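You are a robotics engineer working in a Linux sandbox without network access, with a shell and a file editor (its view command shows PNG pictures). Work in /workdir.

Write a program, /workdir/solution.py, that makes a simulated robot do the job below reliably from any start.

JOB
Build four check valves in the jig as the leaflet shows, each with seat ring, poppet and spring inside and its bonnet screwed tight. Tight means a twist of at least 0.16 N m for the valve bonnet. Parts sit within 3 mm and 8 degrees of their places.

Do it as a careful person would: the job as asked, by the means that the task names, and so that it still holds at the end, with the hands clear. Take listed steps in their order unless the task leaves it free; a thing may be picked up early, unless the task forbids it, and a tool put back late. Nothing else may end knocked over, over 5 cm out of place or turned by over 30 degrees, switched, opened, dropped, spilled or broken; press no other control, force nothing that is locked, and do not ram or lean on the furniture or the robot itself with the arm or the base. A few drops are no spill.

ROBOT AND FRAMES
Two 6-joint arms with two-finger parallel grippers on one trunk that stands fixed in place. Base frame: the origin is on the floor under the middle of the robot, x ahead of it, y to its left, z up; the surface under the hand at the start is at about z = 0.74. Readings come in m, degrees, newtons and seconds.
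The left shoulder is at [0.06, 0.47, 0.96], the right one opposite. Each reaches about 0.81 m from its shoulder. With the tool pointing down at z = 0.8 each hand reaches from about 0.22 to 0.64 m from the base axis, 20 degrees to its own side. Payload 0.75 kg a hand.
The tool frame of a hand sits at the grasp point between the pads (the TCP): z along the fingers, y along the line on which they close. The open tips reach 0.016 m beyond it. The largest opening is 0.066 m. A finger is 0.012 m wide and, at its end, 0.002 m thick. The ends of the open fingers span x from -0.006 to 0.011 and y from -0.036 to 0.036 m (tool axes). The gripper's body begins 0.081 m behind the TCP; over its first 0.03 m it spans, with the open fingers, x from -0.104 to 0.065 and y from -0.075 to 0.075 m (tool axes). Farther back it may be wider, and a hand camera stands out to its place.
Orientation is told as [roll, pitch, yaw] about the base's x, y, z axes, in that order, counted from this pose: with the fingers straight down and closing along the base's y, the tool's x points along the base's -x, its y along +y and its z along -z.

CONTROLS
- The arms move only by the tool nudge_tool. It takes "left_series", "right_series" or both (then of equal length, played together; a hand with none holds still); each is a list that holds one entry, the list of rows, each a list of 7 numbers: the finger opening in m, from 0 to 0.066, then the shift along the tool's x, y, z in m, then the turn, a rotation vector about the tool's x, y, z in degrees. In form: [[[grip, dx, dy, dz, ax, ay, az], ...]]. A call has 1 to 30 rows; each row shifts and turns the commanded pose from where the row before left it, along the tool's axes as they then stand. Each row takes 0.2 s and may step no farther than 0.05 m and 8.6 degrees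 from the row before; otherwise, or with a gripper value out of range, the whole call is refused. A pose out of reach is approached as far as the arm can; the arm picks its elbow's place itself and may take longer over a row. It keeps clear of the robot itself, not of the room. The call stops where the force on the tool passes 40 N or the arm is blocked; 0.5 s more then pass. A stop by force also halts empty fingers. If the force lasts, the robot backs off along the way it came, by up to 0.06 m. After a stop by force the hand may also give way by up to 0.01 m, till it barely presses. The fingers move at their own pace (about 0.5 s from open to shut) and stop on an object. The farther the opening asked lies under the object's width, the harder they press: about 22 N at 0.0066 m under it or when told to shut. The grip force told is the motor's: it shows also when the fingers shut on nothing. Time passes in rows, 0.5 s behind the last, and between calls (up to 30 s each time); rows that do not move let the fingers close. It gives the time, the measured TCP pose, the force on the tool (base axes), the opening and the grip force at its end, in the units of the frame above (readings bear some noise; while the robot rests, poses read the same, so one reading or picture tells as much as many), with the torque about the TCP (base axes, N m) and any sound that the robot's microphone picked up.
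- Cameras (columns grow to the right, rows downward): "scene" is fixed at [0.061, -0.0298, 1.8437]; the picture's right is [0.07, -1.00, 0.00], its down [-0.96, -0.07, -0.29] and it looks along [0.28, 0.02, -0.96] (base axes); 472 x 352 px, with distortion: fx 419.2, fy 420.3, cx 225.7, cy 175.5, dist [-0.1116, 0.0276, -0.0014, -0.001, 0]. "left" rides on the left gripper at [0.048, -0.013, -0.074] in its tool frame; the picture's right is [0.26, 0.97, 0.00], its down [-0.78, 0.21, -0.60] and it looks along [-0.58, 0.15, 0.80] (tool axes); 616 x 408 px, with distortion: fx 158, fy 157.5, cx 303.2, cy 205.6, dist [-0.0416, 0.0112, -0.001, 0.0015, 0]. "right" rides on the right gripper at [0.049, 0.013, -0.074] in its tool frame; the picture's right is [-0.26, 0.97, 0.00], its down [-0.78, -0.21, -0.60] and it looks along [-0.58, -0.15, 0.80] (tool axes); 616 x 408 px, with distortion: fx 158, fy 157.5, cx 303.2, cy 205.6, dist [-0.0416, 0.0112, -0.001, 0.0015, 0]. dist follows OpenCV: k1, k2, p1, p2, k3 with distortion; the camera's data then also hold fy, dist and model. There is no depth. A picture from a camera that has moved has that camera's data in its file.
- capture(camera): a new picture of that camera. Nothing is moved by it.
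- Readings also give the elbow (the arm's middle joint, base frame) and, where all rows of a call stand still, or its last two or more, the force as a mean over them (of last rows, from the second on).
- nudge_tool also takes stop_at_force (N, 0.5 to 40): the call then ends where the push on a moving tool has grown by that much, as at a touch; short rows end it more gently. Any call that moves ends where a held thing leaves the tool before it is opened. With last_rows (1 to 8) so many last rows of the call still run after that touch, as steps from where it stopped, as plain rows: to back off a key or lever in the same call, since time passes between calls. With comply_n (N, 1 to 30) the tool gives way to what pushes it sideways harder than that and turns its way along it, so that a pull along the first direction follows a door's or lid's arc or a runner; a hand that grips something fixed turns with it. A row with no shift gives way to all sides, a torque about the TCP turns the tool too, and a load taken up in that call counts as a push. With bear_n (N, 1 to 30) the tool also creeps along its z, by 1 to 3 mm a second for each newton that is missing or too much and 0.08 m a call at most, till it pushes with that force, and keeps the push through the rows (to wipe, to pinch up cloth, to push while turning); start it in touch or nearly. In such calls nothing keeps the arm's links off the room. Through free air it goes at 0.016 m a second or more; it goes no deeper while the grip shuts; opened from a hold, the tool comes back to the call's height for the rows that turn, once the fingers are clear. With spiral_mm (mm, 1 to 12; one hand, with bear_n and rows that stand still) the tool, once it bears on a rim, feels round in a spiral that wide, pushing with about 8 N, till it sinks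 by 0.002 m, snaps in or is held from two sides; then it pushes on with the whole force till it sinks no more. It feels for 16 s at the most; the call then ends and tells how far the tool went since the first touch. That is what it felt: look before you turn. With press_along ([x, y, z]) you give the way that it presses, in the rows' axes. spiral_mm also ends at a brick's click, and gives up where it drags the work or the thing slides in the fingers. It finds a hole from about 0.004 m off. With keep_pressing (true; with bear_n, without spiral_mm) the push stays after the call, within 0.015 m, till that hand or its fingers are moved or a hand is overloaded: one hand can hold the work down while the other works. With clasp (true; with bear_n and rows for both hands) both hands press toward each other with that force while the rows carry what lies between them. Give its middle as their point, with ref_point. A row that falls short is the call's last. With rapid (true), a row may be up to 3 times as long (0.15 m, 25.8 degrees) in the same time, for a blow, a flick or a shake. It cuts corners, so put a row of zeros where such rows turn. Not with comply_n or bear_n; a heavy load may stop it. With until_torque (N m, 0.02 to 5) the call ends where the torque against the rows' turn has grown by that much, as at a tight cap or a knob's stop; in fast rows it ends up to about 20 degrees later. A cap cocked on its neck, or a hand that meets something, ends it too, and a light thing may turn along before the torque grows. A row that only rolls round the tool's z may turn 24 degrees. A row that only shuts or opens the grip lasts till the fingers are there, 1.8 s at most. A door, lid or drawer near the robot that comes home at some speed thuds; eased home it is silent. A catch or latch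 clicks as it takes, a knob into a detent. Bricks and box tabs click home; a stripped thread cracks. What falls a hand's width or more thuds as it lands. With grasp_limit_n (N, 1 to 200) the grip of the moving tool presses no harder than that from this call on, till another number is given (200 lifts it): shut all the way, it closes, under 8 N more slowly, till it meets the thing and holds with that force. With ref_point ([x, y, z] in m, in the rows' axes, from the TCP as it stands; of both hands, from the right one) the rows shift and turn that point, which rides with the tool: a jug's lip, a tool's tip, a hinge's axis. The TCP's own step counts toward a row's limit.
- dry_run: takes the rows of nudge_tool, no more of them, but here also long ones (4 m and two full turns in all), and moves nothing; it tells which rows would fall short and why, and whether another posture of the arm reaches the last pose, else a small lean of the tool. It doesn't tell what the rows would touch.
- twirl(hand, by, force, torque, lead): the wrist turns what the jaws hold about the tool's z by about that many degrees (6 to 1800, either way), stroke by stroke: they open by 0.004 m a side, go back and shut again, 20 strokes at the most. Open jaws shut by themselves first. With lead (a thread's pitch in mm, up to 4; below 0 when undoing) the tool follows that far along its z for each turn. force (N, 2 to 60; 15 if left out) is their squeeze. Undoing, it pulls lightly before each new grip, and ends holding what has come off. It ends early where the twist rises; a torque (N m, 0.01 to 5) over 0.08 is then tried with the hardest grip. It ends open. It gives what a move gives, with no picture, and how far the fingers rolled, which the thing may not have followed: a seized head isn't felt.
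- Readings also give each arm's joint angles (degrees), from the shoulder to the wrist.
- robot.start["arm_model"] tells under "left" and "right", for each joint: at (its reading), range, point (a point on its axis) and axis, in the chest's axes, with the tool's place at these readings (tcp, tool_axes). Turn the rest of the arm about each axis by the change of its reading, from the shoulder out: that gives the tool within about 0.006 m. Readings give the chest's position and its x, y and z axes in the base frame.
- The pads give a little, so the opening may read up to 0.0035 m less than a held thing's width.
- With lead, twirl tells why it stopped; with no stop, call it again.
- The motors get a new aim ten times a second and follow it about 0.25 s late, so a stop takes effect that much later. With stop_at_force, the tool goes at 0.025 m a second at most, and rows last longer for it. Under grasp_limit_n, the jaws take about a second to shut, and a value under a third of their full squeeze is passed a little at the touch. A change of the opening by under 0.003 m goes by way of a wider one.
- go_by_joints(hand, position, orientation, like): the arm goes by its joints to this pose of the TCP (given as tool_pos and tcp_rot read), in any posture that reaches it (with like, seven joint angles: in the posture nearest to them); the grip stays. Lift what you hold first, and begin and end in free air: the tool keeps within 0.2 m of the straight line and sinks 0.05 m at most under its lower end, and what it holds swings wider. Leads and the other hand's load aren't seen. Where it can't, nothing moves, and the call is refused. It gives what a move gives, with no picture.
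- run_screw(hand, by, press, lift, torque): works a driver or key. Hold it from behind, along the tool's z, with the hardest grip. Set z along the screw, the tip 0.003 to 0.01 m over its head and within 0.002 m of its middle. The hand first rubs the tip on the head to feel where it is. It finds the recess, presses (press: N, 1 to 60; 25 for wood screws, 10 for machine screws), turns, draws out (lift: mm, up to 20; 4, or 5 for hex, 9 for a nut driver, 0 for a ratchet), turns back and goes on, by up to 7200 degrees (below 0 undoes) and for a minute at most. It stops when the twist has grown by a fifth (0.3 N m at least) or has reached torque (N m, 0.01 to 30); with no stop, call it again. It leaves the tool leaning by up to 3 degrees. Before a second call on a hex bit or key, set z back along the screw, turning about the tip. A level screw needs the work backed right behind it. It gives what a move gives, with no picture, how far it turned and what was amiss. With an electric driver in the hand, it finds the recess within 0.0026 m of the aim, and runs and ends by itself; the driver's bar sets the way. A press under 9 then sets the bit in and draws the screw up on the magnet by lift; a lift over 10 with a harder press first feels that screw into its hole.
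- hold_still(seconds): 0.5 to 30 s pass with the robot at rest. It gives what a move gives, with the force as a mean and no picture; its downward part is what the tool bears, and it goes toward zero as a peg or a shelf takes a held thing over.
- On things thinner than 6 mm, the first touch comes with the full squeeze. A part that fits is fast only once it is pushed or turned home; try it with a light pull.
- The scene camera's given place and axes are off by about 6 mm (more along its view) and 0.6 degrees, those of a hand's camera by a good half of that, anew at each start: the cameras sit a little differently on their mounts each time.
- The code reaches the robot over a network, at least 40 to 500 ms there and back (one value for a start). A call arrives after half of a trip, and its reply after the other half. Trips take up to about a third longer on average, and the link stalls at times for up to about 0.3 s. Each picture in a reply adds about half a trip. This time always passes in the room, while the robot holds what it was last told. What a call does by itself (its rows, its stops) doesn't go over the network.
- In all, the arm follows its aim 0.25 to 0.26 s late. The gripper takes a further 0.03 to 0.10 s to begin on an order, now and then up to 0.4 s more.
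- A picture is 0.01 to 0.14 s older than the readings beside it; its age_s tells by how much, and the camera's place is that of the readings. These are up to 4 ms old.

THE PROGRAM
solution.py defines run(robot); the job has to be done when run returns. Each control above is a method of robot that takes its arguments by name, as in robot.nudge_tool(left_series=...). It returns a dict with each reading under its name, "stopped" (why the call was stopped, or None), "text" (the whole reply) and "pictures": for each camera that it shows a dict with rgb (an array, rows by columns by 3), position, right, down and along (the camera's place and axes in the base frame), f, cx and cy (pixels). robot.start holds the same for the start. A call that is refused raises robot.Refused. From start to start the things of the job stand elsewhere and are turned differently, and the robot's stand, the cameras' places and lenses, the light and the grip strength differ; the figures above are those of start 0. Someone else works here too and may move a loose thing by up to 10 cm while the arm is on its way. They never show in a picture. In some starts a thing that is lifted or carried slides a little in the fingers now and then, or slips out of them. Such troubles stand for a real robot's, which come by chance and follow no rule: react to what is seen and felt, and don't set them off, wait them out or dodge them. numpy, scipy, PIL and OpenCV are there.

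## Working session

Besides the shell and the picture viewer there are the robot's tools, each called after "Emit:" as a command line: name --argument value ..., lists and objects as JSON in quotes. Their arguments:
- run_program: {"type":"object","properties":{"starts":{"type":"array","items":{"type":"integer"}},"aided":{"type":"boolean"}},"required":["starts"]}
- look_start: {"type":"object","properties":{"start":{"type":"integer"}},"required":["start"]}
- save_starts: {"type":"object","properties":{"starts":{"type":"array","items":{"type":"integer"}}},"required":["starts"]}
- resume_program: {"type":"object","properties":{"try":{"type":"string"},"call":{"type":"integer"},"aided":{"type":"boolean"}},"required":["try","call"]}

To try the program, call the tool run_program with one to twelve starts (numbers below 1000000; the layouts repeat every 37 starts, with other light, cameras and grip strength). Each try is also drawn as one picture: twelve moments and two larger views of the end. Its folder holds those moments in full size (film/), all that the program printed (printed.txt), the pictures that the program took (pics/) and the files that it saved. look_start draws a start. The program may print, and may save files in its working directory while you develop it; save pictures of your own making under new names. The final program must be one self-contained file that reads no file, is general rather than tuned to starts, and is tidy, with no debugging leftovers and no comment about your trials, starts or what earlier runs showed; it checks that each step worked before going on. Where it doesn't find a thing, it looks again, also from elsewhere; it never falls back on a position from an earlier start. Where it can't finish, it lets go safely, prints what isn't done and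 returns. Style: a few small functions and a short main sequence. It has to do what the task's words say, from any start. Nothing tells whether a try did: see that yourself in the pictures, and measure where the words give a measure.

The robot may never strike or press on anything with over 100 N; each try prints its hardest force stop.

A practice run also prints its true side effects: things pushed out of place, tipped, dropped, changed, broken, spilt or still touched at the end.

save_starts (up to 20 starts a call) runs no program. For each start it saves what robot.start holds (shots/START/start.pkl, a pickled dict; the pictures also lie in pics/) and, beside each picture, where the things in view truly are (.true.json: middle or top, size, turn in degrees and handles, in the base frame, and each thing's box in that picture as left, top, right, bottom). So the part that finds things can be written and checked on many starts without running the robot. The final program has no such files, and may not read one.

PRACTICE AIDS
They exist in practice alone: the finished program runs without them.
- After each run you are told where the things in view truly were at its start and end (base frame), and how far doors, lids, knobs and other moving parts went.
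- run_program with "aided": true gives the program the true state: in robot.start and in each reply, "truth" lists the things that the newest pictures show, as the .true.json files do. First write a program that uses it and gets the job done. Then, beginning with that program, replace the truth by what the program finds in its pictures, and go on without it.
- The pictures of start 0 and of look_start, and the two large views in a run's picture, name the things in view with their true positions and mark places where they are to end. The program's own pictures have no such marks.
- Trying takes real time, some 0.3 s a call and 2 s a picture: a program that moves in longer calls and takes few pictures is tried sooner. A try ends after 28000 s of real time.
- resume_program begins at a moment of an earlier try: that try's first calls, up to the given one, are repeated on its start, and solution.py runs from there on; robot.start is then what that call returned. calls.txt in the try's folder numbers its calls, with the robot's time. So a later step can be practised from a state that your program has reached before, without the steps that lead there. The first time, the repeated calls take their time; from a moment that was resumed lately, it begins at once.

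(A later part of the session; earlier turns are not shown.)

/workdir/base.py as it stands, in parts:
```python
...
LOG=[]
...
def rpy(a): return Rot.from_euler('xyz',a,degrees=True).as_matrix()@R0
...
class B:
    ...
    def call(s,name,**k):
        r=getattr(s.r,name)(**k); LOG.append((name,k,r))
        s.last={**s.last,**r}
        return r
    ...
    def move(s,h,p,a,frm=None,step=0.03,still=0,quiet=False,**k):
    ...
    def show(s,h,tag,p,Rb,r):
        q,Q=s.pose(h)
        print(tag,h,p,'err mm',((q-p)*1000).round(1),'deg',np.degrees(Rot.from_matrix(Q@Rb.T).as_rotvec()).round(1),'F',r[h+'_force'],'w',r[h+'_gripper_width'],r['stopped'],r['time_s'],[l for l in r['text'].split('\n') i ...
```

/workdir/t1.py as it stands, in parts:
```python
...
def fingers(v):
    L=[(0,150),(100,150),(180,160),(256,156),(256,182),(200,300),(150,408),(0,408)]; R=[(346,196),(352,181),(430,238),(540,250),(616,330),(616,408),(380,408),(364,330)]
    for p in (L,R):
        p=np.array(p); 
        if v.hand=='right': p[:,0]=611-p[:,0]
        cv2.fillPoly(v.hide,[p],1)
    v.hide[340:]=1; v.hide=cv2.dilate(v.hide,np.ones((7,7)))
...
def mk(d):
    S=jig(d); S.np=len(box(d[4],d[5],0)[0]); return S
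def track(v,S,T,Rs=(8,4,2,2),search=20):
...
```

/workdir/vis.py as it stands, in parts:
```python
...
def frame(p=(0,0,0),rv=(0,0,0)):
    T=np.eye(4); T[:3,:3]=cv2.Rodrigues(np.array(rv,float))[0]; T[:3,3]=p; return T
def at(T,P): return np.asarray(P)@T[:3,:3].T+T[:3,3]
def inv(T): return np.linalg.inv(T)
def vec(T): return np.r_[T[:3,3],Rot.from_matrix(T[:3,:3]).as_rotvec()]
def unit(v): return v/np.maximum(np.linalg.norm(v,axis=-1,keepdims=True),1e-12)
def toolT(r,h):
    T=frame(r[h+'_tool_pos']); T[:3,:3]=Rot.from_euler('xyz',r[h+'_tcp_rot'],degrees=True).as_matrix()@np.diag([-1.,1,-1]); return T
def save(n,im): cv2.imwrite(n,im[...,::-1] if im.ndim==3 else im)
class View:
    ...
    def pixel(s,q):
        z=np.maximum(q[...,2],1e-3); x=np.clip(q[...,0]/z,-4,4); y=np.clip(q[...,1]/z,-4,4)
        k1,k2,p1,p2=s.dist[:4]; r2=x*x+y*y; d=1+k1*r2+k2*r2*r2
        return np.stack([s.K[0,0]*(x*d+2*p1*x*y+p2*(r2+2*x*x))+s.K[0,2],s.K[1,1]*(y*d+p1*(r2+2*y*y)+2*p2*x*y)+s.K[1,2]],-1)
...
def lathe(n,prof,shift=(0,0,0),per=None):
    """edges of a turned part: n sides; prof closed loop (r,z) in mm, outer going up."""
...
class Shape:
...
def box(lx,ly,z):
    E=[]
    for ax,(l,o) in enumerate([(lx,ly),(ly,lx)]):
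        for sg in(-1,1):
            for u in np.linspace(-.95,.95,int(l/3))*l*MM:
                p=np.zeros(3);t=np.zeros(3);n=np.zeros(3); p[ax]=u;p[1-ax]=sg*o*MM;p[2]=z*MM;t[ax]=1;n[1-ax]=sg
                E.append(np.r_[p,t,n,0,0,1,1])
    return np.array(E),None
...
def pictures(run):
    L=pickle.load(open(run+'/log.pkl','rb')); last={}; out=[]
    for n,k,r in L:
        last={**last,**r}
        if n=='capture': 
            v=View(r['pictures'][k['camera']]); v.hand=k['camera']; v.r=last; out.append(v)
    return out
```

View /workdir/v/a.png

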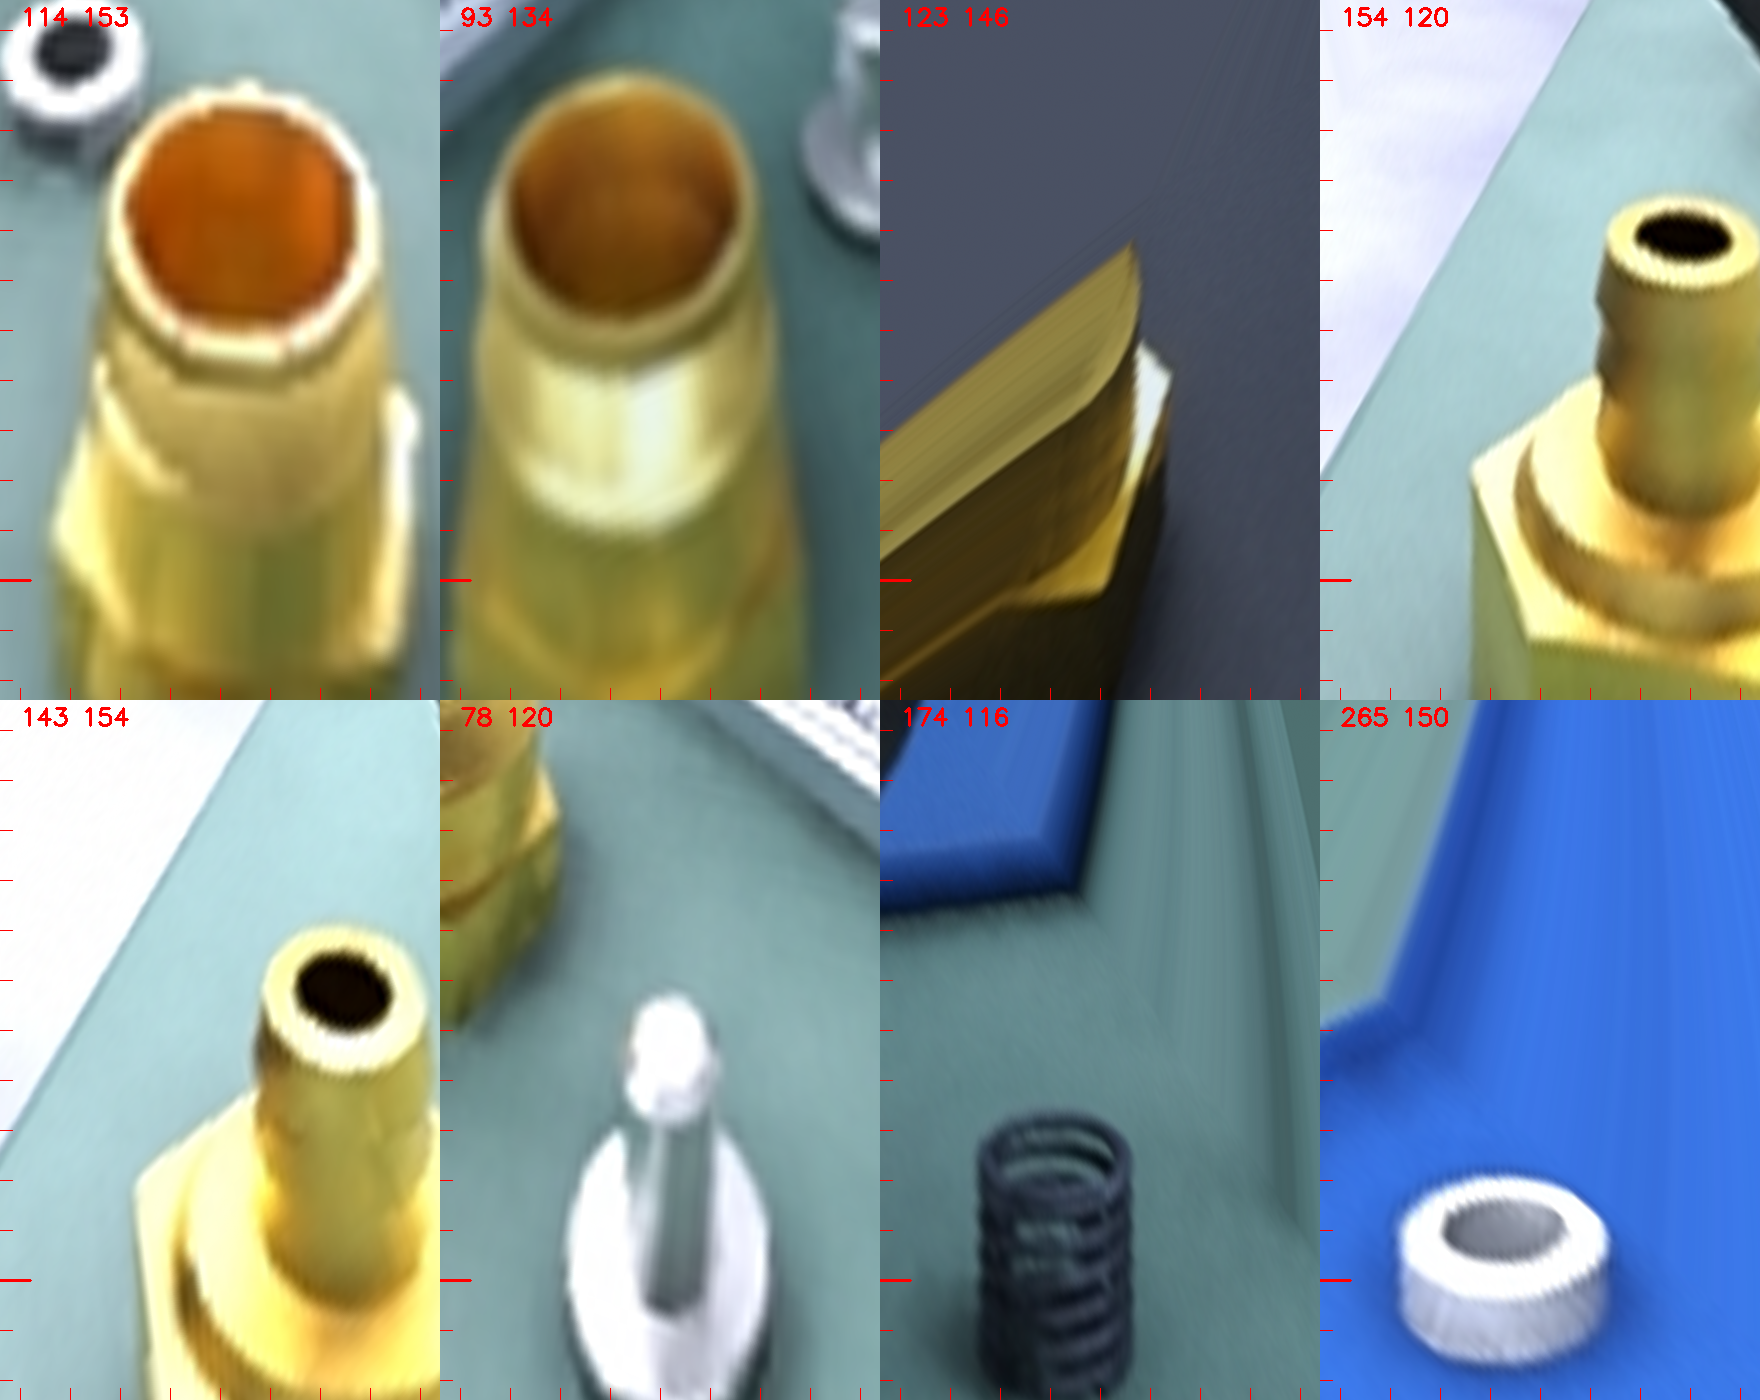

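```bash
cd /workdir; cat > kin.py <<'E'
from vis import *
SH={'left':np.array([0.06,0.47,0.96]),'right':np.array([0.06,-0.47,0.96])}
def ik(h,T):
    """six joints: waist(about +z), shoulder, elbow, roll, pitch, roll"""
    w=T[:3,3]-0.2*T[:3,2]-SH[h]; r=np.hypot(w[0],w[1]); d=np.linalg.norm(w); L1=np.hypot(.06,.3)
    q1=np.arctan2(w[1],w[0]); up=np.arctan2(r,w[2])-np.arccos(np.clip((L1*L1+d*d-.09)/(2*L1*d),-1,1))
    fore=np.arctan2(r-L1*np.sin(up),w[2]-L1*np.cos(up))
    M=Rot.from_euler('ZY',[q1,fore]).as_matrix().T@T[:3,:3]
    a=Rot.from_matrix(M).as_euler('ZYZ')
    return np.r_[q1,up-np.arctan2(.06,.3),fore-up+np.arctan2(.06,.3),a]
def chain(h,q):
    Y=np.array([0,1.,0]);Z=np.array([0,0,1.]); T=frame(SH[h]); out=[]
    for a,ax,p in zip(q,(Z,Y,Y,Z,Y,Z),([0,0,0],[0,0,0],[.06,0,.3],[0,0,.3],[0,0,0],[0,0,0])):
        T=T@frame(p,ax*a); out.append((T[:3,3].copy(),T[:3,:3]@ax))
    return T@frame([0,0,.2]),out
def fk(h,q): return chain(h,q)[0]
def joints(r,h):
    j=np.radians(r[h+'_joint angles']); s=-1 if h=='left' else 1
    return np.array([s*j[0],j[1],j[3],s*j[4],j[5],s*j[6]])
if __name__=='__main__':
    V=pictures('runs/005_start0')
    for v in V[::3]:
        T=toolT(v.r,v.hand); q=joints(v.r,v.hand)
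        print(np.degrees(ik(v.hand,T)).round(2),np.degrees(q),(vec(inv(T)@fk(v.hand,q))*[1000,1000,1000,57.3,57.3,57.3]).round(2), vec(inv(T)@v.T)[:3]*1000)
E
python3 kin.py
```

```text
[-43.56  41.59  55.63   0.    83.88   0.04] [-43.6  41.7  55.6  -0.   83.9  -0. ] [ 0.02 -0.37  0.9   0.    0.1  -0.  ] [ 49.9504 -13.739  -74.8549]
[-40.21  63.52  26.72  -0.08  83.76  -0.2 ] [-40.2  63.9  26.1  -0.1  84.1  -0.2] [-0.1   0.02  0.76  0.02  0.1  -0.01] [ 49.9082 -13.4878 -74.8033]
[-41.55  65.25  27.34  -8.56  71.26  28.74] [-41.6  65.4  27.1  -8.5  71.3  28.7] [-0.35 -0.2   0.47 -0.05 -0.01  0.04] [ 49.1952 -14.4666 -75.149 ]
[-40.38  63.91  35.36  -0.    66.93   0.02] [-40.4  64.1  35.1  -0.   67.   -0. ] [-0.16 -0.18  0.68 -0.   -0.   -0.  ] [ 49.6522 -13.4777 -75.1119]
[-49.31  48.7   55.41   0.31  74.7   -0.09] [-49.3  48.8  55.4   0.4  74.7  -0.1] [ 0.22  0.35  0.99 -0.09  0.1   0.01] [ 49.9383 -13.6207 -74.7345]
[-49.52  48.87  56.15   0.1   74.48 -89.65] [-49.5  49.   56.    0.1  74.6 -89.6] [-0.2  -0.02  0.51 -0.1   0.    0.03] [ 49.1578 -11.8328 -74.6855]
[-57.62  49.62  56.13   0.42  73.65  -0.24] [-57.6  49.8  55.9   0.4  73.8  -0.1] [-0.19  0.17  0.56  0.02  0.1   0.11] [ 49.5787 -13.7566 -74.8211]
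[-33.24  14.6   99.43  -0.22  66.26  -0.06] [-33.2  14.7  99.3  -0.2  66.3  -0. ] [-0.55  0.37  0.06 -0.02  0.    0.02] [ 50.0877 -12.8413 -74.8944]
[-13.72  62.12  27.49  -0.76  82.99  -0.23] [-13.7  62.5  26.9  -0.8  83.3  -0.1] [-0.09  0.12  0.93  0.03  0.1   0.1 ] [ 49.6509 -12.7138 -74.8494]
[43.74 58.75 27.69 -0.19 87.56 -0.05] [43.7 58.9 27.4 -0.1 87.7 -0.2] [-0.22 -0.07  0.08 -0.09  0.   -0.1 ] [ 49.0904  12.6347 -73.4782]
[46.16 63.64 29.7  -8.91 70.67 29.07] [46.2 63.8 29.5 -8.9 70.8 29. ] [ 0.43  0.39  0.52  0.02  0.08 -0.09] [ 49.2398  12.7375 -73.6042]
[43.5  62.63 39.8   0.18 50.58 -0.38] [43.5 62.7 39.6  0.1 50.7 -0.4] [-0.34 -0.22 -0.13  0.06 -0.   -0.07] [ 49.3407  12.8018 -74.186 ]
[ 44.11  55.6   31.74 -19.74  68.35  38.21] [ 44.1  55.7  31.7 -19.6  68.3  38.1] [ 0.5   0.46  0.77 -0.11  0.08 -0.07] [ 48.9777  12.0106 -74.1251]
[ 49.42  48.62  57.67  -0.15  73.86 -44.74] [ 49.4  48.8  57.5  -0.2  73.9 -44.8] [ 0.08 -0.45  0.94 -0.    0.08 -0.06] [ 49.0123  13.3066 -73.2294]
[49.53 48.27 57.68 -0.31 73.95  0.21] [49.5 48.4 57.5 -0.4 74.   0.1] [-0.43 -0.55  0.38  0.08 -0.   -0.11] [ 48.8653  12.6754 -73.5528]
[38.72 26.61 97.65 -0.24 56.64  0.25] [38.7 26.7 97.6 -0.2 56.6  0.2] [-0.29 -0.06  0.48 -0.03 -0.   -0.01] [ 48.9295  12.6721 -73.3852]
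[19.19 35.79 60.91  0.4  84.91 -0.24] [19.2 35.9 60.7  0.4 85.  -0.3] [-0.48  0.06 -0.04 -0.   -0.   -0.07] [ 48.8012  12.6223 -73.3797]
```

```bash
cd /workdir; sed -i 's/0.2\*T\[:3,2\]/0.1994*T[:3,2]/; s/frame(\[0,0,.2\])/frame([0,0,.1994])/' kin.py; cat > t4.py <<'E'
from t1 import *
from kin import *
import t1,sys
V=pictures('runs/005_start0'); Ts=pickle.load(open('t1.pkl','rb'))
def jig(d):
    ro,ri,h,rt=d[:4]
    return Shape(*[lathe(6,[(ro,0),(ro,h),(rt,h),(ri,0)],(x*.065,0,0)) for x in(-1.5,-.5,.5,1.5)],box(d[4],d[5],0))
t1.jig=jig
S=mk([25.1,16.9,10.4,16.9,135.7,50])
obs=[]
for k in Ts:
    v=V[k]; fingers(v); T,i,tg,n,w,res=track(v,S,Ts[k],(2,2),0); P=S.E[i,:3]
    f=lambda T,P:((v.pixel(at(T,P))-tg)*n).sum(1)
    r=f(T,P); w=w/np.sqrt(1+(r/.3)**2)
    Jp=np.array([(f(frame(x[:3],x[3:])@T,P)-r)/1e-6 for x in np.eye(6)*1e-6]).T*w[:,None]
    A=Jp.T@Jp/(1.0**2)
    Cv=np.linalg.inv(A)+np.diag([2e-4]*3+[1e-3]*3)**2
    if k not in (19,20,21,23,48): obs.append((k,v,T,np.linalg.cholesky(np.linalg.inv(Cv)).T,Cv))
pickle.dump([(k,T,L,Cv) for k,v,T,L,Cv in obs],open('t4.pkl','wb'))
def mount(h):
    s=1 if h=='left' else -1
    T=frame([.049,-.013*s,-.074]); al=unit(np.array([-.577,.153*s,.802])); ri=unit(np.array([.256*s,.967,0])); ri=unit(ri-al*(al@ri)); T[:3,:3]=np.c_[ri,np.cross(al,ri),al]; return T
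def grav(h,q):
    T,ax=chain(h,q); ms=[(ax[2][0]*.6+ax[1][0]*.4,.8),(ax[2][0]*.5+ax[4][0]*.5,.7),(at(T,[-.01,0,-.12]),.9)]
    out=[]
    for j,(p,a) in enumerate(ax):
        out.append(sum(np.cross(c-p,[0,0,-9.81*m])@a for c,m in ms[[0,0,1,2,2,2][j]:]))
    return np.array(out)
def cam(v,x,mode):
    h=v.hand; q=ik(h,toolT(v.r,h)); p=x[4:28] if h=='left' else x[28:52]
    dq=p[:6]+(p[12:18]*grav(h,q)*[0,1,1,1,1,1] if 'g' in mode else 0)
    T=fk(h,q+dq)
    if 'b' in mode: T=frame(SH[h]+p[18:21],p[21:24])@frame(-SH[h])@T
    return T@mount(h)@frame(p[6:9],p[9:12])
for mode in ['','g','b','gb']:
    sig=np.r_[1,1,1,1,np.tile(np.r_[[.05]*6,[.004]*3,[.01]*3,[0,.01,.01,.1,.1,.1],[.01]*3,[.02]*3],2)]+1e-9
    def f(x):
        J=frame(x[:3]+[.528,-.008,.746],[0,0,np.pi/2+x[3]])
        return np.r_[np.concatenate([L@vec(inv(cam(v,x,mode))@J@inv(T)) for k,v,T,L,Cv in obs]),x/sig]
    x=np.zeros(52)
    for it in range(4):
        r=f(x); Jm=np.array([(f(x+e)-r)/1e-7 for e in np.eye(52)*1e-7]).T; x-=np.linalg.lstsq(Jm,r,rcond=None)[0]
    r=f(x); print('mode',mode,'rms',np.sqrt(np.mean(r[:-52]**2)),'jig',x[:4])
    for p in (x[4:28],x[28:52]): print(' dq',np.degrees(p[:6]).round(2),'mount',(p[6:9]*1e3).round(1),np.degrees(p[9:12]).round(2),'flex',np.degrees(p[12:18]).round(2),'base',(p[18:21]*1e3).round(1),np.degrees(p[21:]).round(2))
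    if mode=='g':
      J=frame(x[:3]+[.528,-.008,.746],[0,0,np.pi/2+x[3]])
      for k,v,T,L,Cv in obs:
        C=cam(v,x,mode); e=vec(J@inv(T)@inv(C)); print(k,((J@inv(T)-C)[:3,3]*1e3).round(1),np.degrees(e[3:]).round(2),'sd',(np.sqrt(np.diag(Cv))*[1e3,1e3,1e3,57,57,57]).round(1))
E
python3 t4.py
```

```text
mode  rms 2.270155152713891 jig [ 0.007  -0.0108  0.0035 -0.0171]
 dq [-0.15  0.06 -1.18 -1.59 -3.06  3.14] mount [ 2.6 -1.2 -0.3] [ 0.32 -0.48 -0.26] flex [ 0.  0. -0. -0. -0. -0.] base [-0. -0.  0.] [ 0. -0.  0.]
 dq [-0.78 -0.3   0.62 -1.06 -1.08  1.43] mount [ 1.5 -2.9  7.9] [-0.22 -0.06 -0.  ] flex [ 0.  0. -0. -0.  0.  0.] base [-0. -0.  0.] [ 0. -0.  0.]
mode g rms 2.1246285356340744 jig [ 0.0074 -0.0108  0.0059 -0.0178]
 dq [-0.18 -0.78  2.87 -1.43 -2.74  3.1 ] mount [ 2.8  1.8 -4.6] [ 0.45 -0.57 -0.34] flex [ 0.    0.17 -1.31 -0.36 -1.11  1.12] base [0. 0. 0.] [0. 0. 0.]
 dq [-0.79 -0.68  1.86 -1.1  -0.85  1.45] mount [ 1.5 -1.7  6.1] [-0.18 -0.04  0.01] flex [ 0.    0.06 -0.43 -0.3  -0.42  0.74] base [ 0.  0. -0.] [0. 0. 0.]
0 [ 2.1 -0.   2.4] [0.31 0.6  0.12] sd [2.1 2.9 1.  0.6 0.4 0.3]
1 [0.7 0.7 0.7] [ 0.01  0.26 -0.08] sd [1.5 1.9 0.8 0.4 0.3 0.2]
2 [-0.5  1.6 -0.7] [0.06 0.2  0.01] sd [1.6 1.8 0.6 0.4 0.3 0.3]
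3 [-0.2 -0.1 -0.9] [ 0.16 -0.18  0.11] sd [1.3 1.4 0.5 0.5 0.4 0.3]
4 [-0.5  0.7 -0.1] [ 0.05  0.14 -0.05] sd [0.5 0.8 0.4 0.3 0.1 0.2]
5 [ 0.4 -0.2  0.1] [ 0.23  0.51 -0.11] sd [0.4 0.7 0.4 0.3 0.1 0.1]
6 [-0.7 -0.  -0.4] [ 0.18 -0.01  0.25] sd [0.8 0.8 0.4 0.3 0.2 0.3]
7 [-0.3  0.8 -0.4] [ 0.03  0.05 -0.27] sd [0.4 0.5 0.3 0.2 0.1 0.2]
8 [-0.5 -1.1 -1.2] [ 0.38 -0.02  0.15] sd [0.4 0.5 0.3 0.2 0.1 0.1]
9 [ 0.2 -0.9 -0.6] [ 0.26 -0.25  0.12] sd [0.5 0.6 0.3 0.3 0.2 0.2]
10 [ 0.6 -0.7  5.3] [-0.41 -0.84  0.19] sd [0.7 0.9 0.9 0.4 0.1 0.2]
12 [1.  0.7 0.5] [-0.18  0.22 -0.25] sd [1.3 1.5 0.5 0.3 0.3 0.2]
13 [1.5 1.3 1.1] [-0.06  0.37 -0.32] sd [2.8 1.8 1.1 0.5 0.7 0.2]
14 [-0.5  0.6  0.4] [-0.43 -0.03 -0.14] sd [0.8 1.1 0.6 0.2 0.2 0.2]
15 [2.2 0.7 2.1] [-0.09  0.61 -0.22] sd [0.7 1.  0.6 0.2 0.2 0.2]
16 [1.2 1.6 0.6] [-0.21  0.44 -0.29] sd [1.3 1.4 0.5 0.3 0.3 0.2]
17 [1.  0.9 0.3] [-0.21  0.21 -0.25] sd [1.3 1.4 0.5 0.3 0.3 0.2]
18 [-1.4  0.3 -0.1] [-0.25 -0.2  -0.27] sd [1.3 1.6 0.8 0.3 0.3 0.2]
25 [-1.2  0.3  0.8] [-0.07 -0.13 -0.01] sd [2.1 2.9 0.8 0.6 0.4 0.2]
26 [-0.9  1.3  1.3] [-0.09  0.09 -0.  ] sd [1.3 1.6 0.7 0.3 0.3 0.2]
27 [-1.4  0.7  0.5] [-0.09 -0.33 -0.12] sd [1.5 1.6 0.6 0.4 0.4 0.2]
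28 [-0.5 -0.8 -0.2] [ 0.23 -0.43 -0.  ] sd [1.  1.3 0.5 0.5 0.3 0.3]
29 [-0.3 -0.  -0.2] [-0.   -0.09  0.06] sd [0.4 0.7 0.4 0.3 0.1 0.1]
30 [ 0.1  0.6 -0.2] [-0.15 -0.03 -0.06] sd [0.4 0.5 0.3 0.2 0.1 0.1]
31 [0.3 0.7 0.5] [-0.21  0.06  0.  ] sd [0.7 0.8 0.3 0.3 0.2 0.2]
32 [ 0.  -0.2 -0.1] [0.06 0.06 0.08] sd [0.3 0.5 0.3 0.2 0.1 0.1]
33 [-0.2 -0.1 -0.1] [-0.18 -0.08  0.  ] sd [0.3 0.5 0.3 0.3 0.1 0.1]
34 [ 0.6 -1.2 -0.6] [ 0.33 -0.12  0.08] sd [0.4 0.5 0.3 0.3 0.1 0.2]
35 [-1.   0.2  0.3] [-0.04 -0.5  -0.19] sd [0.5 0.7 0.6 0.3 0.1 0.1]
37 [0.2 0.4 0.8] [-0.06  0.19 -0.04] sd [1.  1.2 0.4 0.3 0.2 0.2]
38 [-0.3  0.3 -0.3] [-0.06 -0.1  -0.03] sd [2.3 1.4 1.  0.4 0.6 0.2]
39 [-1.1  0.6  0.2] [-0.2  -0.06 -0.11] sd [0.6 0.9 0.5 0.2 0.2 0.2]
40 [-0.3  0.7 -0. ] [-0.11 -0.08  0.  ] sd [0.7 0.9 0.5 0.2 0.2 0.2]
41 [0.5 0.3 0.6] [-0.05  0.38  0.  ] sd [1.  1.2 0.4 0.3 0.2 0.2]
42 [0.1 0.3 0.5] [-0.08  0.14  0.02] sd [1.  1.2 0.5 0.3 0.2 0.2]
43 [-2.   1.2 -0.5] [-0.15 -0.02 -0.01] sd [1.1 1.4 0.7 0.3 0.2 0.2]
44 [ 1.3 -0.6 -0.1] [0.   0.05 0.25] sd [1.7 1.2 1.7 0.4 0.4 0.3]
45 [ 1.1 -0.9 -1.4] [ 0.1  -0.33  0.07] sd [2.1 1.5 2.4 0.4 0.5 0.3]
46 [-2.5  3.  -0.9] [-0.66 -0.63 -0.42] sd [6.9 5.3 6.2 1.1 1.4 0.6]
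mode b rms 2.152223346194386 jig [ 0.005  -0.0112  0.0033 -0.0136]
 dq [-0.34 -0.82 -1.53 -1.64 -3.13  2.81] mount [ 1.8 -1.  -0.2] [ 0.36 -0.28 -0.11] flex [ 0.  0. -0.  0.  0. -0.] base [-0.5  2.9  0.8] [ 0.77  0.91 -0.05]
 dq [-0.37 -1.72  0.6  -0.99 -1.01  1.57] mount [ 1.6 -3.   7.7] [-0.26 -0.02  0.03] flex [ 0. -0. -0.  0. -0. -0.] base [ 0.5 -2.9 -0.8] [-1.15  0.81 -0.06]
mode gb rms 2.017613512634793 jig [ 0.0056 -0.0112  0.0053 -0.0145]
 dq [-0.31 -1.45  2.38 -1.42 -2.86  2.83] mount [ 2.1  1.6 -4.3] [ 0.48 -0.39 -0.2 ] flex [ 0.    0.14 -1.25 -0.66 -0.99  1.46] base [-0.5  2.1  1.2] [ 0.72  0.98 -0.05]
 dq [-0.43 -2.15  1.68 -1.05 -0.8   1.58] mount [ 1.4 -1.4  5.1] [-0.18  0.01  0.05] flex [-0.    0.05 -0.37 -1.03 -0.74  0.88] base [ 0.5 -2.1 -1.2] [-1.27  0.95 -0.07]
```

```bash
cd /workdir; cat > t5.py <<'E'
from kin import *
import sys
def cmds(run):
    L=pickle.load(open(run+'/log.pkl','rb')); cmd={h:toolT(L[0][2],h) for h in SH}; out=[]; last=L[0][2]
    for n,k,r in L[1:]:
        if n=='nudge_tool':
            for h in SH:
                if h+'_series' in k:
                    c0=cmd[h]
                    for row in k[h+'_series'][0]: cmd[h]=cmd[h]@frame(row[1:4],np.radians(row[4:7]))
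                    out.append((h,ik(h,c0),ik(h,cmd[h]),ik(h,toolT(last,h)),ik(h,toolT(r,h)),r))
        if 'left_tool_pos' in r: last=r
    return out
if __name__=='__main__':
  for i,(h,c0,c1,m0,m1,r) in enumerate(cmds('runs/005_start0')):
    if i>67: 
        T,ax=chain(h,m1); F=np.array(r[h+'_force']); M=np.array(r[h+'_moment'])
        tau=np.array([a@(np.cross(T[:3,3]-p,F)+M) for p,a in ax])
        print(h[0],'moved',np.degrees(m1-m0).round(1),'cmd-meas',np.degrees(c1-m1).round(2),'tau',tau.round(2))
E
python3 t5.py
```

```text
l moved [-0.1  0.1 -0.9  0.1  0.4 -0.2] cmd-meas [-0.07 -0.49  0.33  0.31 -0.33 -0.22] tau [ 0.65  2.53  4.31  0.02  2.72 -0.05]
l moved [ 3.7 -9.4  2.8 -1.  32.5  2.6] cmd-meas [-0.12 -1.25 -0.68  0.09  0.53 -0.14] tau [-0.28 -0.94 -5.15 -0.11 -4.59 -0.01]
l moved [ -6.7  13.3 -28.8  -0.    3.3   0. ] cmd-meas [-0.24 -0.34  2.13  0.15 -0.98 -0.11] tau [ 0.28 -2.2  -1.47  0.01 -0.6  -0.02]
l moved [ 6.2  6.5 -4.8  0.   2.4 -0.1] cmd-meas [ 0.22 -1.54  3.86  0.09 -1.63 -0.  ] tau [-0.06 -2.33 -1.75  0.1  -0.87  0.02]
l moved [ 3.9  2.2  4.6 -0.1 -5.8 -0.1] cmd-meas [ 0.34 -0.25  1.83  0.16 -0.89  0.12] tau [-0.04 -2.29 -1.48 -0.06 -0.4   0.04]
l moved [ -3.5   1.    0.5  -0.1 -12.5   0.2] cmd-meas [-0.17 -1.54  3.42  0.31 -2.18 -0.09] tau [-0.09  2.15  4.27 -0.1   4.51 -0.04]
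l moved [ -2.5   1.2  -2.8   8.6   1.7 -28.6] cmd-meas [-0.16 -0.83  2.62  0.32 -1.09 -0.56] tau [-0.17 -2.26 -1.39 -0.05 -0.47  0.01]
l moved [  4.7  -0.4   2.8 -17.   -1.6  57.3] cmd-meas [ 0.13 -0.46 -0.08  0.02  0.49  0.26] tau [-0.12 -0.87 -1.44 -0.04 -1.49 -0.02]
l moved [ -2.2 -10.6  26.7   8.3 -24.6 -28.5] cmd-meas [-0.16 -2.41  0.26  0.38 -0.55 -0.4 ] tau [ 0.29  3.89  1.97 -0.02  0.45 -0.04]
l moved [ -0.    8.6 -16.2   0.    4.8  -0.1] cmd-meas [-0.17  0.52 -0.51  0.33  0.09 -0.31] tau [-0.34  0.99  3.41 -0.13  3.09 -0.03]
l moved [ 3.4  0.6 -2.4  0.2 15.4 -0.2] cmd-meas [ 0.29 -0.36 -0.62  0.1   0.47 -0.11] tau [0.36 1.87 2.29 0.13 1.55 0.03]
l moved [  1.2   0.8 -13.4  -0.4   4.7  -0. ] cmd-meas [ 0.11 -3.41  3.77  0.48 -1.97 -0.09] tau [-0.53 -0.08 -2.55 -0.05 -3.75  0.  ]
l moved [ -5.1  -7.1   4.2  19.6  -0.6 -37.3] cmd-meas [-0.22 -2.65  1.76  0.54 -0.95 -0.55] tau [ 1.    3.38  2.07 -0.17  0.57 -0.01]
l moved [ -5.   -9.   29.4 -18.9   3.6  37.2] cmd-meas [-0.25  0.22  1.09 -0.18 -0.4  -0.  ] tau [ 0.07 -1.68 -1.36  0.16 -0.59  0.  ]
l moved [ -0.1   0.1   0.6  -0.2  -0.  -44.8] cmd-meas [-0.14  0.13  0.51 -0.02 -0.36 -0.24] tau [ 0.12  1.59  4.64 -0.05  3.44  0.04]
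l moved [-0.1  0.1  0.   0.   0.1 89.4] cmd-meas [-0.08  0.02  0.48 -0.02 -0.51  0.32] tau [ 0.42  1.08  3.57  0.09  2.72 -0.03]
l moved [  -0.    -0.     0.1   -0.    -0.3 -134.2] cmd-meas [-0.04  0.04  0.35  0.03 -0.18 -0.45] tau [-0.11  0.05  1.67 -0.01  1.52  0.04]
l moved [ -0.3 -11.   26.9   0.2 -34.1  89.3] cmd-meas [ 0.21 -1.74  0.26 -0.13 -0.11  0.16] tau [-0.74  0.89 -3.5  -0.09 -2.38  0.04]
l moved [  0.1  10.6 -26.4  -0.2  33.9   0.5] cmd-meas [ 0.15  0.41 -0.08  0.03 -0.02 -0.26] tau [ 0.16  2.39  5.29  0.09  3.64 -0.02]
l moved [-7.9  1.1 -0.4  0.3 -0.7 -0.4] cmd-meas [ 0.04  1.19 -1.27 -0.25  0.41  0.16] tau [0.39 1.94 4.97 0.15 3.74 0.02]
l moved [ 9.7 -8.8 20.5 -0.3 -9.9 -0.1] cmd-meas [ 0.29 -1.86  0.78  0.02 -0.43  0.2 ] tau [-0.21 -0.12 -4.43  0.04 -3.2  -0.  ]
l moved [  9.1 -13.7  20.6  -0.3  -7.3   0.6] cmd-meas [ 0.08 -1.53  0.06  0.32  0.35 -0.44] tau [ 0.06  0.28 -3.77  0.1  -2.47  0.04]
l moved [  5.5 -12.5   2.2   0.    9.8  -0.3] cmd-meas [ 0.09 -0.96 -0.38  0.26  0.72 -0.11] tau [-0.18  0.29 -3.22  0.03 -2.55  0.07]
l moved [ 10.5  20.8 -20.3  -0.4  -1.3   0.3] cmd-meas [ 0.08  0.88 -0.94  0.64  0.24 -0.35] tau [-0.41  1.17  4.35 -0.19  2.9  -0.  ]
l moved [  3.7   0.6 -18.8  -0.2  20.4   0.3] cmd-meas [-0.27 -1.39 -0.94  0.85  0.41 -0.61] tau [-0.14  2.94  1.87  0.04  0.   -0.02]
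l moved [  5.4  26.2 -32.8   0.1  -2.3  -0.7] cmd-meas [ 0.36 -0.41  0.48  0.71  0.03  0.09] tau [-0.27 -2.67 -2.9  -0.12 -2.11  0.03]
l moved [  8.6 -82.7  95.2  -0.2  -5.4  -4.4] cmd-meas [ 0.01 -0.72  0.41  0.88  0.4  -0.38] tau [-0.1  -0.25 -3.11 -0.29 -2.09 -0.08]
r moved [ 50.6  60.7 -66.8  -0.6   6.    7.6] cmd-meas [ 0.25  0.14  0.17 -0.1  -0.21 -0.13] tau [-0.46  2.63  6.   -0.21  4.17  0.02]
r moved [  6.9  13.3 -24.4  -0.2   1.2   0. ] cmd-meas [ 0.18  0.48 -0.26  0.12 -0.23 -0.15] tau [-0.02  4.44  6.8   0.11  5.9   0.  ]
r moved [-6.4  5.5 -3.6 -0.1  2.  -0.2] cmd-meas [-0.07  0.09  0.62  0.19 -0.7   0.05] tau [0.74 3.3  5.57 0.28 5.37 0.02]
r moved [-4.1  3.6  2.4  0.2 -4.8 -0.3] cmd-meas [ 0.02  0.11  0.49 -0.03 -0.81  0.33] tau [0.28 2.12 4.23 0.17 4.28 0.06]
r moved [  3.8   0.1   1.3  -0.1 -13.3   0.2] cmd-meas [ 0.27 -0.23  1.1   0.07 -1.26  0.08] tau [-0.18  3.    5.68  0.02  5.46  0.  ]
r moved [ 2.7  1.2 -1.9 -8.8  1.3 29.1] cmd-meas [ 0.11  0.25 -0.17  0.21  0.04  0.18] tau [-0.99  4.    6.23 -0.    5.62 -0.03]
r moved [ -4.7   0.   -0.2  17.2   0.3 -58. ] cmd-meas [-0.18  0.21  0.07  0.43 -0.28 -0.31] tau [ 1.26  3.89  6.11  0.    5.53 -0.02]
r moved [  2.   -9.7  25.7  -7.9 -25.3  28.4] cmd-meas [ 0.29 -1.98  0.12 -0.34  0.07  0.54] tau [-0.19 -0.97 -5.68  0.01 -4.23 -0.01]
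r moved [  0.    8.6 -15.4  -0.2   5.    0.2] cmd-meas [ 0.31  0.63 -0.9  -0.18  0.26  0.38] tau [-0.39  2.87  6.14 -0.02  4.88  0.04]
r moved [-3.7  0.5 -2.9 -0.2 15.8  0.3] cmd-meas [ 0.1  -0.16 -0.47 -0.02  0.23  0.09] tau [-0.09  4.37  6.07  0.02  4.5   0.  ]
r moved [ -1.1  -0.2 -10.    0.3   3.   -0.2] cmd-meas [ 0.17 -2.61  1.26 -0.3  -0.86  0.33] tau [-0.28  0.49 -1.71 -0.04 -2.59 -0.  ]
r moved [  5.3  -7.4   4.9 -20.   -1.   38.5] cmd-meas [ 0.24 -1.48 -1.71 -0.    0.78 -0.12] tau [-0.46  4.72  3.07  0.44  0.91 -0.02]
r moved [  5.3  -7.1  25.8  19.5   5.  -37.8] cmd-meas [-0.03  0.13  0.01  0.21  0.46 -0.39] tau [-0.02 -2.13 -2.82 -0.05 -1.76  0.03]
r moved [ 0.   0.1  0.2 -0.   0.5 44.7] cmd-meas [-0.05  0.03 -0.21  0.22 -0.03 -0.11] tau [ 0.16 -0.17  0.27  0.08  0.33 -0.01]
r moved [ -0.   -0.    0.    0.1  -0.1 -89.8] cmd-meas [-0.02  0.05 -0.26  0.15  0.07 -0.26] tau [ 0.1  -0.38  0.01  0.04  0.23  0.01]
r moved [  0.    0.   -0.2  -0.3   0.3 134.9] cmd-meas [-0.03  0.04 -0.03  0.42 -0.2  -0.15] tau [-0.14 -0.15  0.34 -0.01  0.42 -0.02]
r moved [  0.1 -11.2  26.6  -0.1 -34.4 -89.8] cmd-meas [-0.17 -1.37 -0.19  0.56  0.37 -0.31] tau [ 0.66 -0.16 -4.68  0.11 -2.82 -0.01]
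r moved [ -0.   10.9 -26.4   0.2  34.2  -0.1] cmd-meas [-0.13  0.4  -0.28  0.31 -0.03 -0.21] tau [0.   2.65 6.22 0.02 4.31 0.  ]
r moved [ 7.7  1.9 -1.5 -0.2 -0.4 -0.1] cmd-meas [ 0.19  0.34 -0.37  0.52  0.13 -0.11] tau [-0.92  1.74  4.89 -0.26  3.81  0.02]
r moved [ -9.7  -9.7  21.2   0.2 -10.    0.1] cmd-meas [-0.12 -1.56  0.62  0.33 -0.46 -0.19] tau [ 0.36 -0.27 -4.41  0.19 -3.1   0.03]
r moved [ -8.8 -13.8  20.2   0.1  -6.9   0.1] cmd-meas [-0.27 -1.06  0.13  0.24  0.04 -0.25] tau [ 0.26  0.05 -4.42  0.05 -2.84 -0.01]
r moved [ -5.7 -12.    1.6   0.3  10.2  -0.3] cmd-meas [-0.14 -0.98  0.24 -0.11  0.14  0.  ] tau [ 0.3   0.02 -4.17  0.08 -3.12  0.  ]
r moved [-10.5  21.2 -20.1   0.2  -1.8  -0.3] cmd-meas [-0.14  0.45 -0.37 -0.33  0.03  0.25] tau [ 0.01  1.42  5.05 -0.1   3.21 -0.03]
r moved [ -3.4  -0.  -18.1   0.1  19.9   0. ] cmd-meas [-0.06 -1.24 -1.04 -0.4   0.68  0.24] tau [0.22 3.48 2.87 0.02 0.58 0.03]
r moved [ -6.   24.  -28.8   0.1  -3.7   0.3] cmd-meas [-0.11  1.45 -2.72 -0.49  1.17 -0.07] tau [0.62 3.89 6.41 0.25 5.65 0.02]
r moved [ -8.8 -80.4  90.2   0.1  -3.2   4. ] cmd-meas [ 0.32 -0.64  0.68 -0.6   0.2   0.65] tau [ 0.32 -0.51 -3.68  0.36 -2.27  0.06]
```

```bash
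cd /workdir; cat > mk.sh <<'E'
#!/bin/bash
# dev build: base + kinematics + experiment
( cat base.py; sed -n '1,/^class View/p' vis.py | head -n -1; sed -n '3,/^if __name__/p' kin.py | head -n -1; cat $1 ) > solution.py
E
chmod +x mk.sh; cat > e1.py <<'E'
def run(robot):
    b=B(robot); out=[]
    try:
        b.move('right',[0.30,-0.5,1.0],[0,0,0])
        h='left'
        b.move(h,[0.35,0.15,0.95],[0,0,-45])
        for p,a in [([0.52,0.03,0.87],[0,-24,-44]),([0.40,0.2,0.87],[0,-15,-38])]:
            r=b.call('go_by_joints',hand=h,position=p,orientation=a); b.cmd[h]=(np.array(p),rpy(a)); b.show(h,'gbj',*b.cmd[h],r)
            T=frame(p); T[:3,:3]=rpy(a); q0=ik(h,T); print(np.degrees(q0))
            for j,st in enumerate([.12,.35,.35,.25,.25,.25]):
                for k in [1,2,3,4,5,6,7,8,7,6,5,4,3,2,1,0,-1,-2,-3,-4,-5,-6,-7,-8,-7,-6,-5,-4,-3,-2,-1,0]:
                    q=q0.copy(); q[j]+=np.radians(k*st); T=fk(h,q)
                    r=b.move(h,T[:3,3],T[:3,:3],frm=b.cmd[h],quiet=True)
                    out.append((j,q0,q,ik(h,toolT(r,h)),r[h+'_force'],r[h+'_moment']))
    finally:
        pickle.dump(LOG,open('log.pkl','wb')); pickle.dump(out,open('out.pkl','wb'))
E
./mk.sh e1.py
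```

```text
(no output)
```

Emit:
run_program --starts '[0,1]'

```text
start 0: the program ran to its end; ended at 329 s after 388 calls; force stops 0; side effects: none; picture: runs/006_start0/film.png
truly, at the start (base frame, m): valve body middle [0.386, 0.234, 0.764], turned -102.0 degrees; valve body middle [0.511, 0.287, 0.764], turned 156.0 degrees; valve body middle [0.421, 0.019, 0.76], turned 100.0 degrees; valve body middle [0.524, 0.226, 0.764], turned 111.0 degrees; seat ring middle [0.562, -0.267, 0.748], turned 81.0 degrees; seat ring middle [0.688, -0.278, 0.744], turned 95.0 degrees; seat ring middle [0.403, 0.076, 0.744], turned 74.0 degrees; seat ring middle [0.68, -0.393, 0.744], turned -109.0 degrees; poppet middle [0.381, -0.145, 0.753], turned -110.0 degrees; poppet middle [0.396, -0.092, 0.753], turned 54.0 degrees; poppet middle [0.419, -0.033, 0.753], turned 46.0 degrees; poppet middle [0.348, -0.012, 0.753], turned 1.0 degrees; valve spring middle [0.321, -0.277, 0.75], turned -176.0 degrees; valve spring middle [0.606, 0.021, 0.75], turned 62.0 degrees; valve spring middle [0.697, -0.338, 0.75], turned -63.0 degrees; valve spring middle [0.439, -0.078, 0.75], turned 112.0 degrees
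truly, at the end (base frame, m): valve body middle [0.386, 0.234, 0.764], turned -102.0 degrees; valve body middle [0.511, 0.287, 0.764], turned 156.0 degrees; valve body middle [0.421, 0.019, 0.76], turned 100.0 degrees; valve body middle [0.524, 0.226, 0.764], turned 111.0 degrees; seat ring middle [0.562, -0.267, 0.748], turned 81.0 degrees; seat ring middle [0.688, -0.278, 0.744], turned 95.0 degrees; seat ring middle [0.403, 0.076, 0.744], turned 74.0 degrees; seat ring middle [0.68, -0.393, 0.744], turned -109.0 degrees; poppet middle [0.381, -0.145, 0.753], turned -110.0 degrees; poppet middle [0.396, -0.092, 0.753], turned 54.0 degrees; poppet middle [0.419, -0.033, 0.753], turned 46.0 degrees; poppet middle [0.348, -0.012, 0.753], turned 1.0 degrees; valve spring middle [0.321, -0.277, 0.75], turned -176.0 degrees; valve spring middle [0.606, 0.021, 0.75], turned 62.0 degrees; valve spring middle [0.697, -0.338, 0.75], turned -63.0 degrees; valve spring middle [0.439, -0.078, 0.75], turned 112.0 degrees
move right [ 0.3 -0.5  1. ] err mm [ 5.7  2.  -0.3] deg [0.6 0.1 0.1] F [10.9, -0.9, 2.1] w 0.0659 None 3.0 
move left [0.35 0.15 0.95] err mm [-1.8 -0.3 -8.5] deg [0.8 0.6 0.2] F [8.9, -12.1, 0.2] w 0.0659 None 4.8 
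gbj left [0.52 0.03 0.87] err mm [-5.5  2.6 -9.7] deg [1.1 1.2 0. ] F [-13.5, 12.1, 0.6] w 0.0659 None 6.5 
[-43.6871  47.8032  54.689   -0.1583  53.5082   0.38  ]
gbj left [0.4  0.2  0.87] err mm [ -3.5   1.  -15.8] deg [ 1.5  1.7 -0.3] F [9.3, -8.5, -3.7] w 0.0659 None 168.7 
[-38.5149  15.1417 109.6799   0.2066  40.1792  -0.6552]

start 1: the program ran to its end; ended at 338 s after 388 calls; force stops 0; side effects: none; picture: runs/006_start1/film.png
truly, at the start (base frame, m): valve body middle [0.359, 0.04, 0.76], turned -26.0 degrees; valve body middle [0.318, -0.038, 0.76], turned 168.0 degrees; valve body middle [0.557, 0.258, 0.764], turned -174.0 degrees; valve body middle [0.596, 0.054, 0.76], turned 1.0 degrees; seat ring middle [0.607, -0.118, 0.744], turned 48.0 degrees; seat ring middle [0.32, -0.391, 0.744], turned -17.0 degrees; seat ring middle [0.412, -0.17, 0.744], turned 170.0 degrees; seat ring middle [0.351, -0.101, 0.744], turned 160.0 degrees; poppet middle [0.668, -0.376, 0.753], turned -111.0 degrees; poppet middle [0.444, -0.477, 0.753], turned 28.0 degrees; poppet middle [0.394, -0.028, 0.753], turned 118.0 degrees; poppet middle [0.381, -0.312, 0.757], turned 101.0 degrees; valve spring middle [0.651, -0.303, 0.75], turned -53.0 degrees; valve spring middle [0.361, -0.466, 0.75], turned -158.0 degrees; valve spring middle [0.484, -0.483, 0.75], turned -50.0 degrees; valve spring middle [0.372, -0.366, 0.754], turned -141.0 degrees
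truly, at the end (base frame, m): valve body middle [0.359, 0.04, 0.76], turned -26.0 degrees; valve body middle [0.318, -0.038, 0.76], turned 168.0 degrees; valve body middle [0.557, 0.258, 0.764], turned -174.0 degrees; valve body middle [0.596, 0.054, 0.76], turned 1.0 degrees; seat ring middle [0.607, -0.118, 0.744], turned 48.0 degrees; seat ring middle [0.32, -0.391, 0.744], turned -17.0 degrees; seat ring middle [0.412, -0.17, 0.744], turned 170.0 degrees; seat ring middle [0.351, -0.101, 0.744], turned 160.0 degrees; poppet middle [0.668, -0.376, 0.753], turned -111.0 degrees; poppet middle [0.444, -0.477, 0.753], turned 28.0 degrees; poppet middle [0.394, -0.028, 0.753], turned 118.0 degrees; poppet middle [0.381, -0.312, 0.757], turned 101.0 degrees; valve spring middle [0.651, -0.303, 0.75], turned -53.0 degrees; valve spring middle [0.361, -0.466, 0.75], turned -158.0 degrees; valve spring middle [0.484, -0.483, 0.75], turned -50.0 degrees; valve spring middle [0.372, -0.366, 0.754], turned -141.0 degrees
move right [ 0.3 -0.5  1. ] err mm [ 3.8  0.8 -3. ] deg [ 0.4 -0.1 -0.1] F [9.9, -1.2, 1.2] w 0.0659 None 2.2 
move left [0.35 0.15 0.95] err mm [ 0.  -1.4 -5.9] deg [ 0.8  1.1 -0.1] F [11.9, -13.2, 0.0] w 0.0659 None 4.1 
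gbj left [0.52 0.03 0.87] err mm [-5.9  2.8 -9.7] deg [ 1.   1.1 -0.2] F [-14.8, 14.5, 0.7] w 0.0659 None 5.6 
[-43.6871  47.8032  54.689   -0.1583  53.5082   0.38  ]
gbj left [0.4  0.2  0.87] err mm [ -3.1   1.6 -17.4] deg [ 1.5  2.  -0.2] F [10.3, -10.3, -4.2] w 0.0659 None 172.7 
[-38.5149  15.1417 109.6799   0.2066  40.1792  -0.6552]
```

```bash
cd /workdir; cat > plot.py <<'E'
import numpy as np,cv2
COL=[(255,0,0),(0,150,0),(0,0,255),(200,150,0),(200,0,200),(0,180,180),(0,0,0)]
def plot(curves,w=300,h=300,title='',lim=None):
    im=np.full((h,w,3),255,np.uint8); A=np.vstack([np.c_[x,y] for x,y in curves]); lo,hi=(A.min(0),A.max(0)) if lim is None else map(np.array,lim); sp=np.maximum(hi-lo,1e-9)
    f=lambda x,y:np.c_[20+(np.array(x)-lo[0])/sp[0]*(w-30),h-20-(np.array(y)-lo[1])/sp[1]*(h-40)].round().astype(np.int32)
    cv2.polylines(im,[f([lo[0],hi[0]],[0,0]),f([0,0],[lo[1],hi[1]])],False,(200,200,200))
    for k,(x,y) in enumerate(curves):
        p=f(x,y); cv2.polylines(im,[p],False,COL[k%7],1,cv2.LINE_AA)
        for q in p: cv2.circle(im,tuple(q.tolist()),1,COL[k%7],-1)
    cv2.putText(im,title+' y[%.3g,%.3g]'%(lo[1],hi[1]),(2,12),0,.4,(0,0,0)); cv2.putText(im,'x[%.3g,%.3g]'%(lo[0],hi[0]),(2,h-4),0,.4,(0,0,0)); return im
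E
python3 - <<'E'
from kin import *; from plot import *
rows=[]
for s in (0,1):
  O=pickle.load(open(f'runs/006_start{s}/out.pkl','rb'))
  for a in (0,192):
    ims=[]
    for j in range(6):
        o=O[a+32*j:a+32*j+32]; c=np.degrees([x[2]-x[1] for x in o]); m=np.degrees([x[3]-x[1] for x in o])
        ims.append(plot([(c[:,j],m[:,k]) for k in range(6)],title='s%d j%d'%(s,j),lim=((-3,-4),(3,4))))
    rows.append(np.hstack(ims))
save('v/a.png',np.vstack(rows))
E
```

```text
(no output)
```

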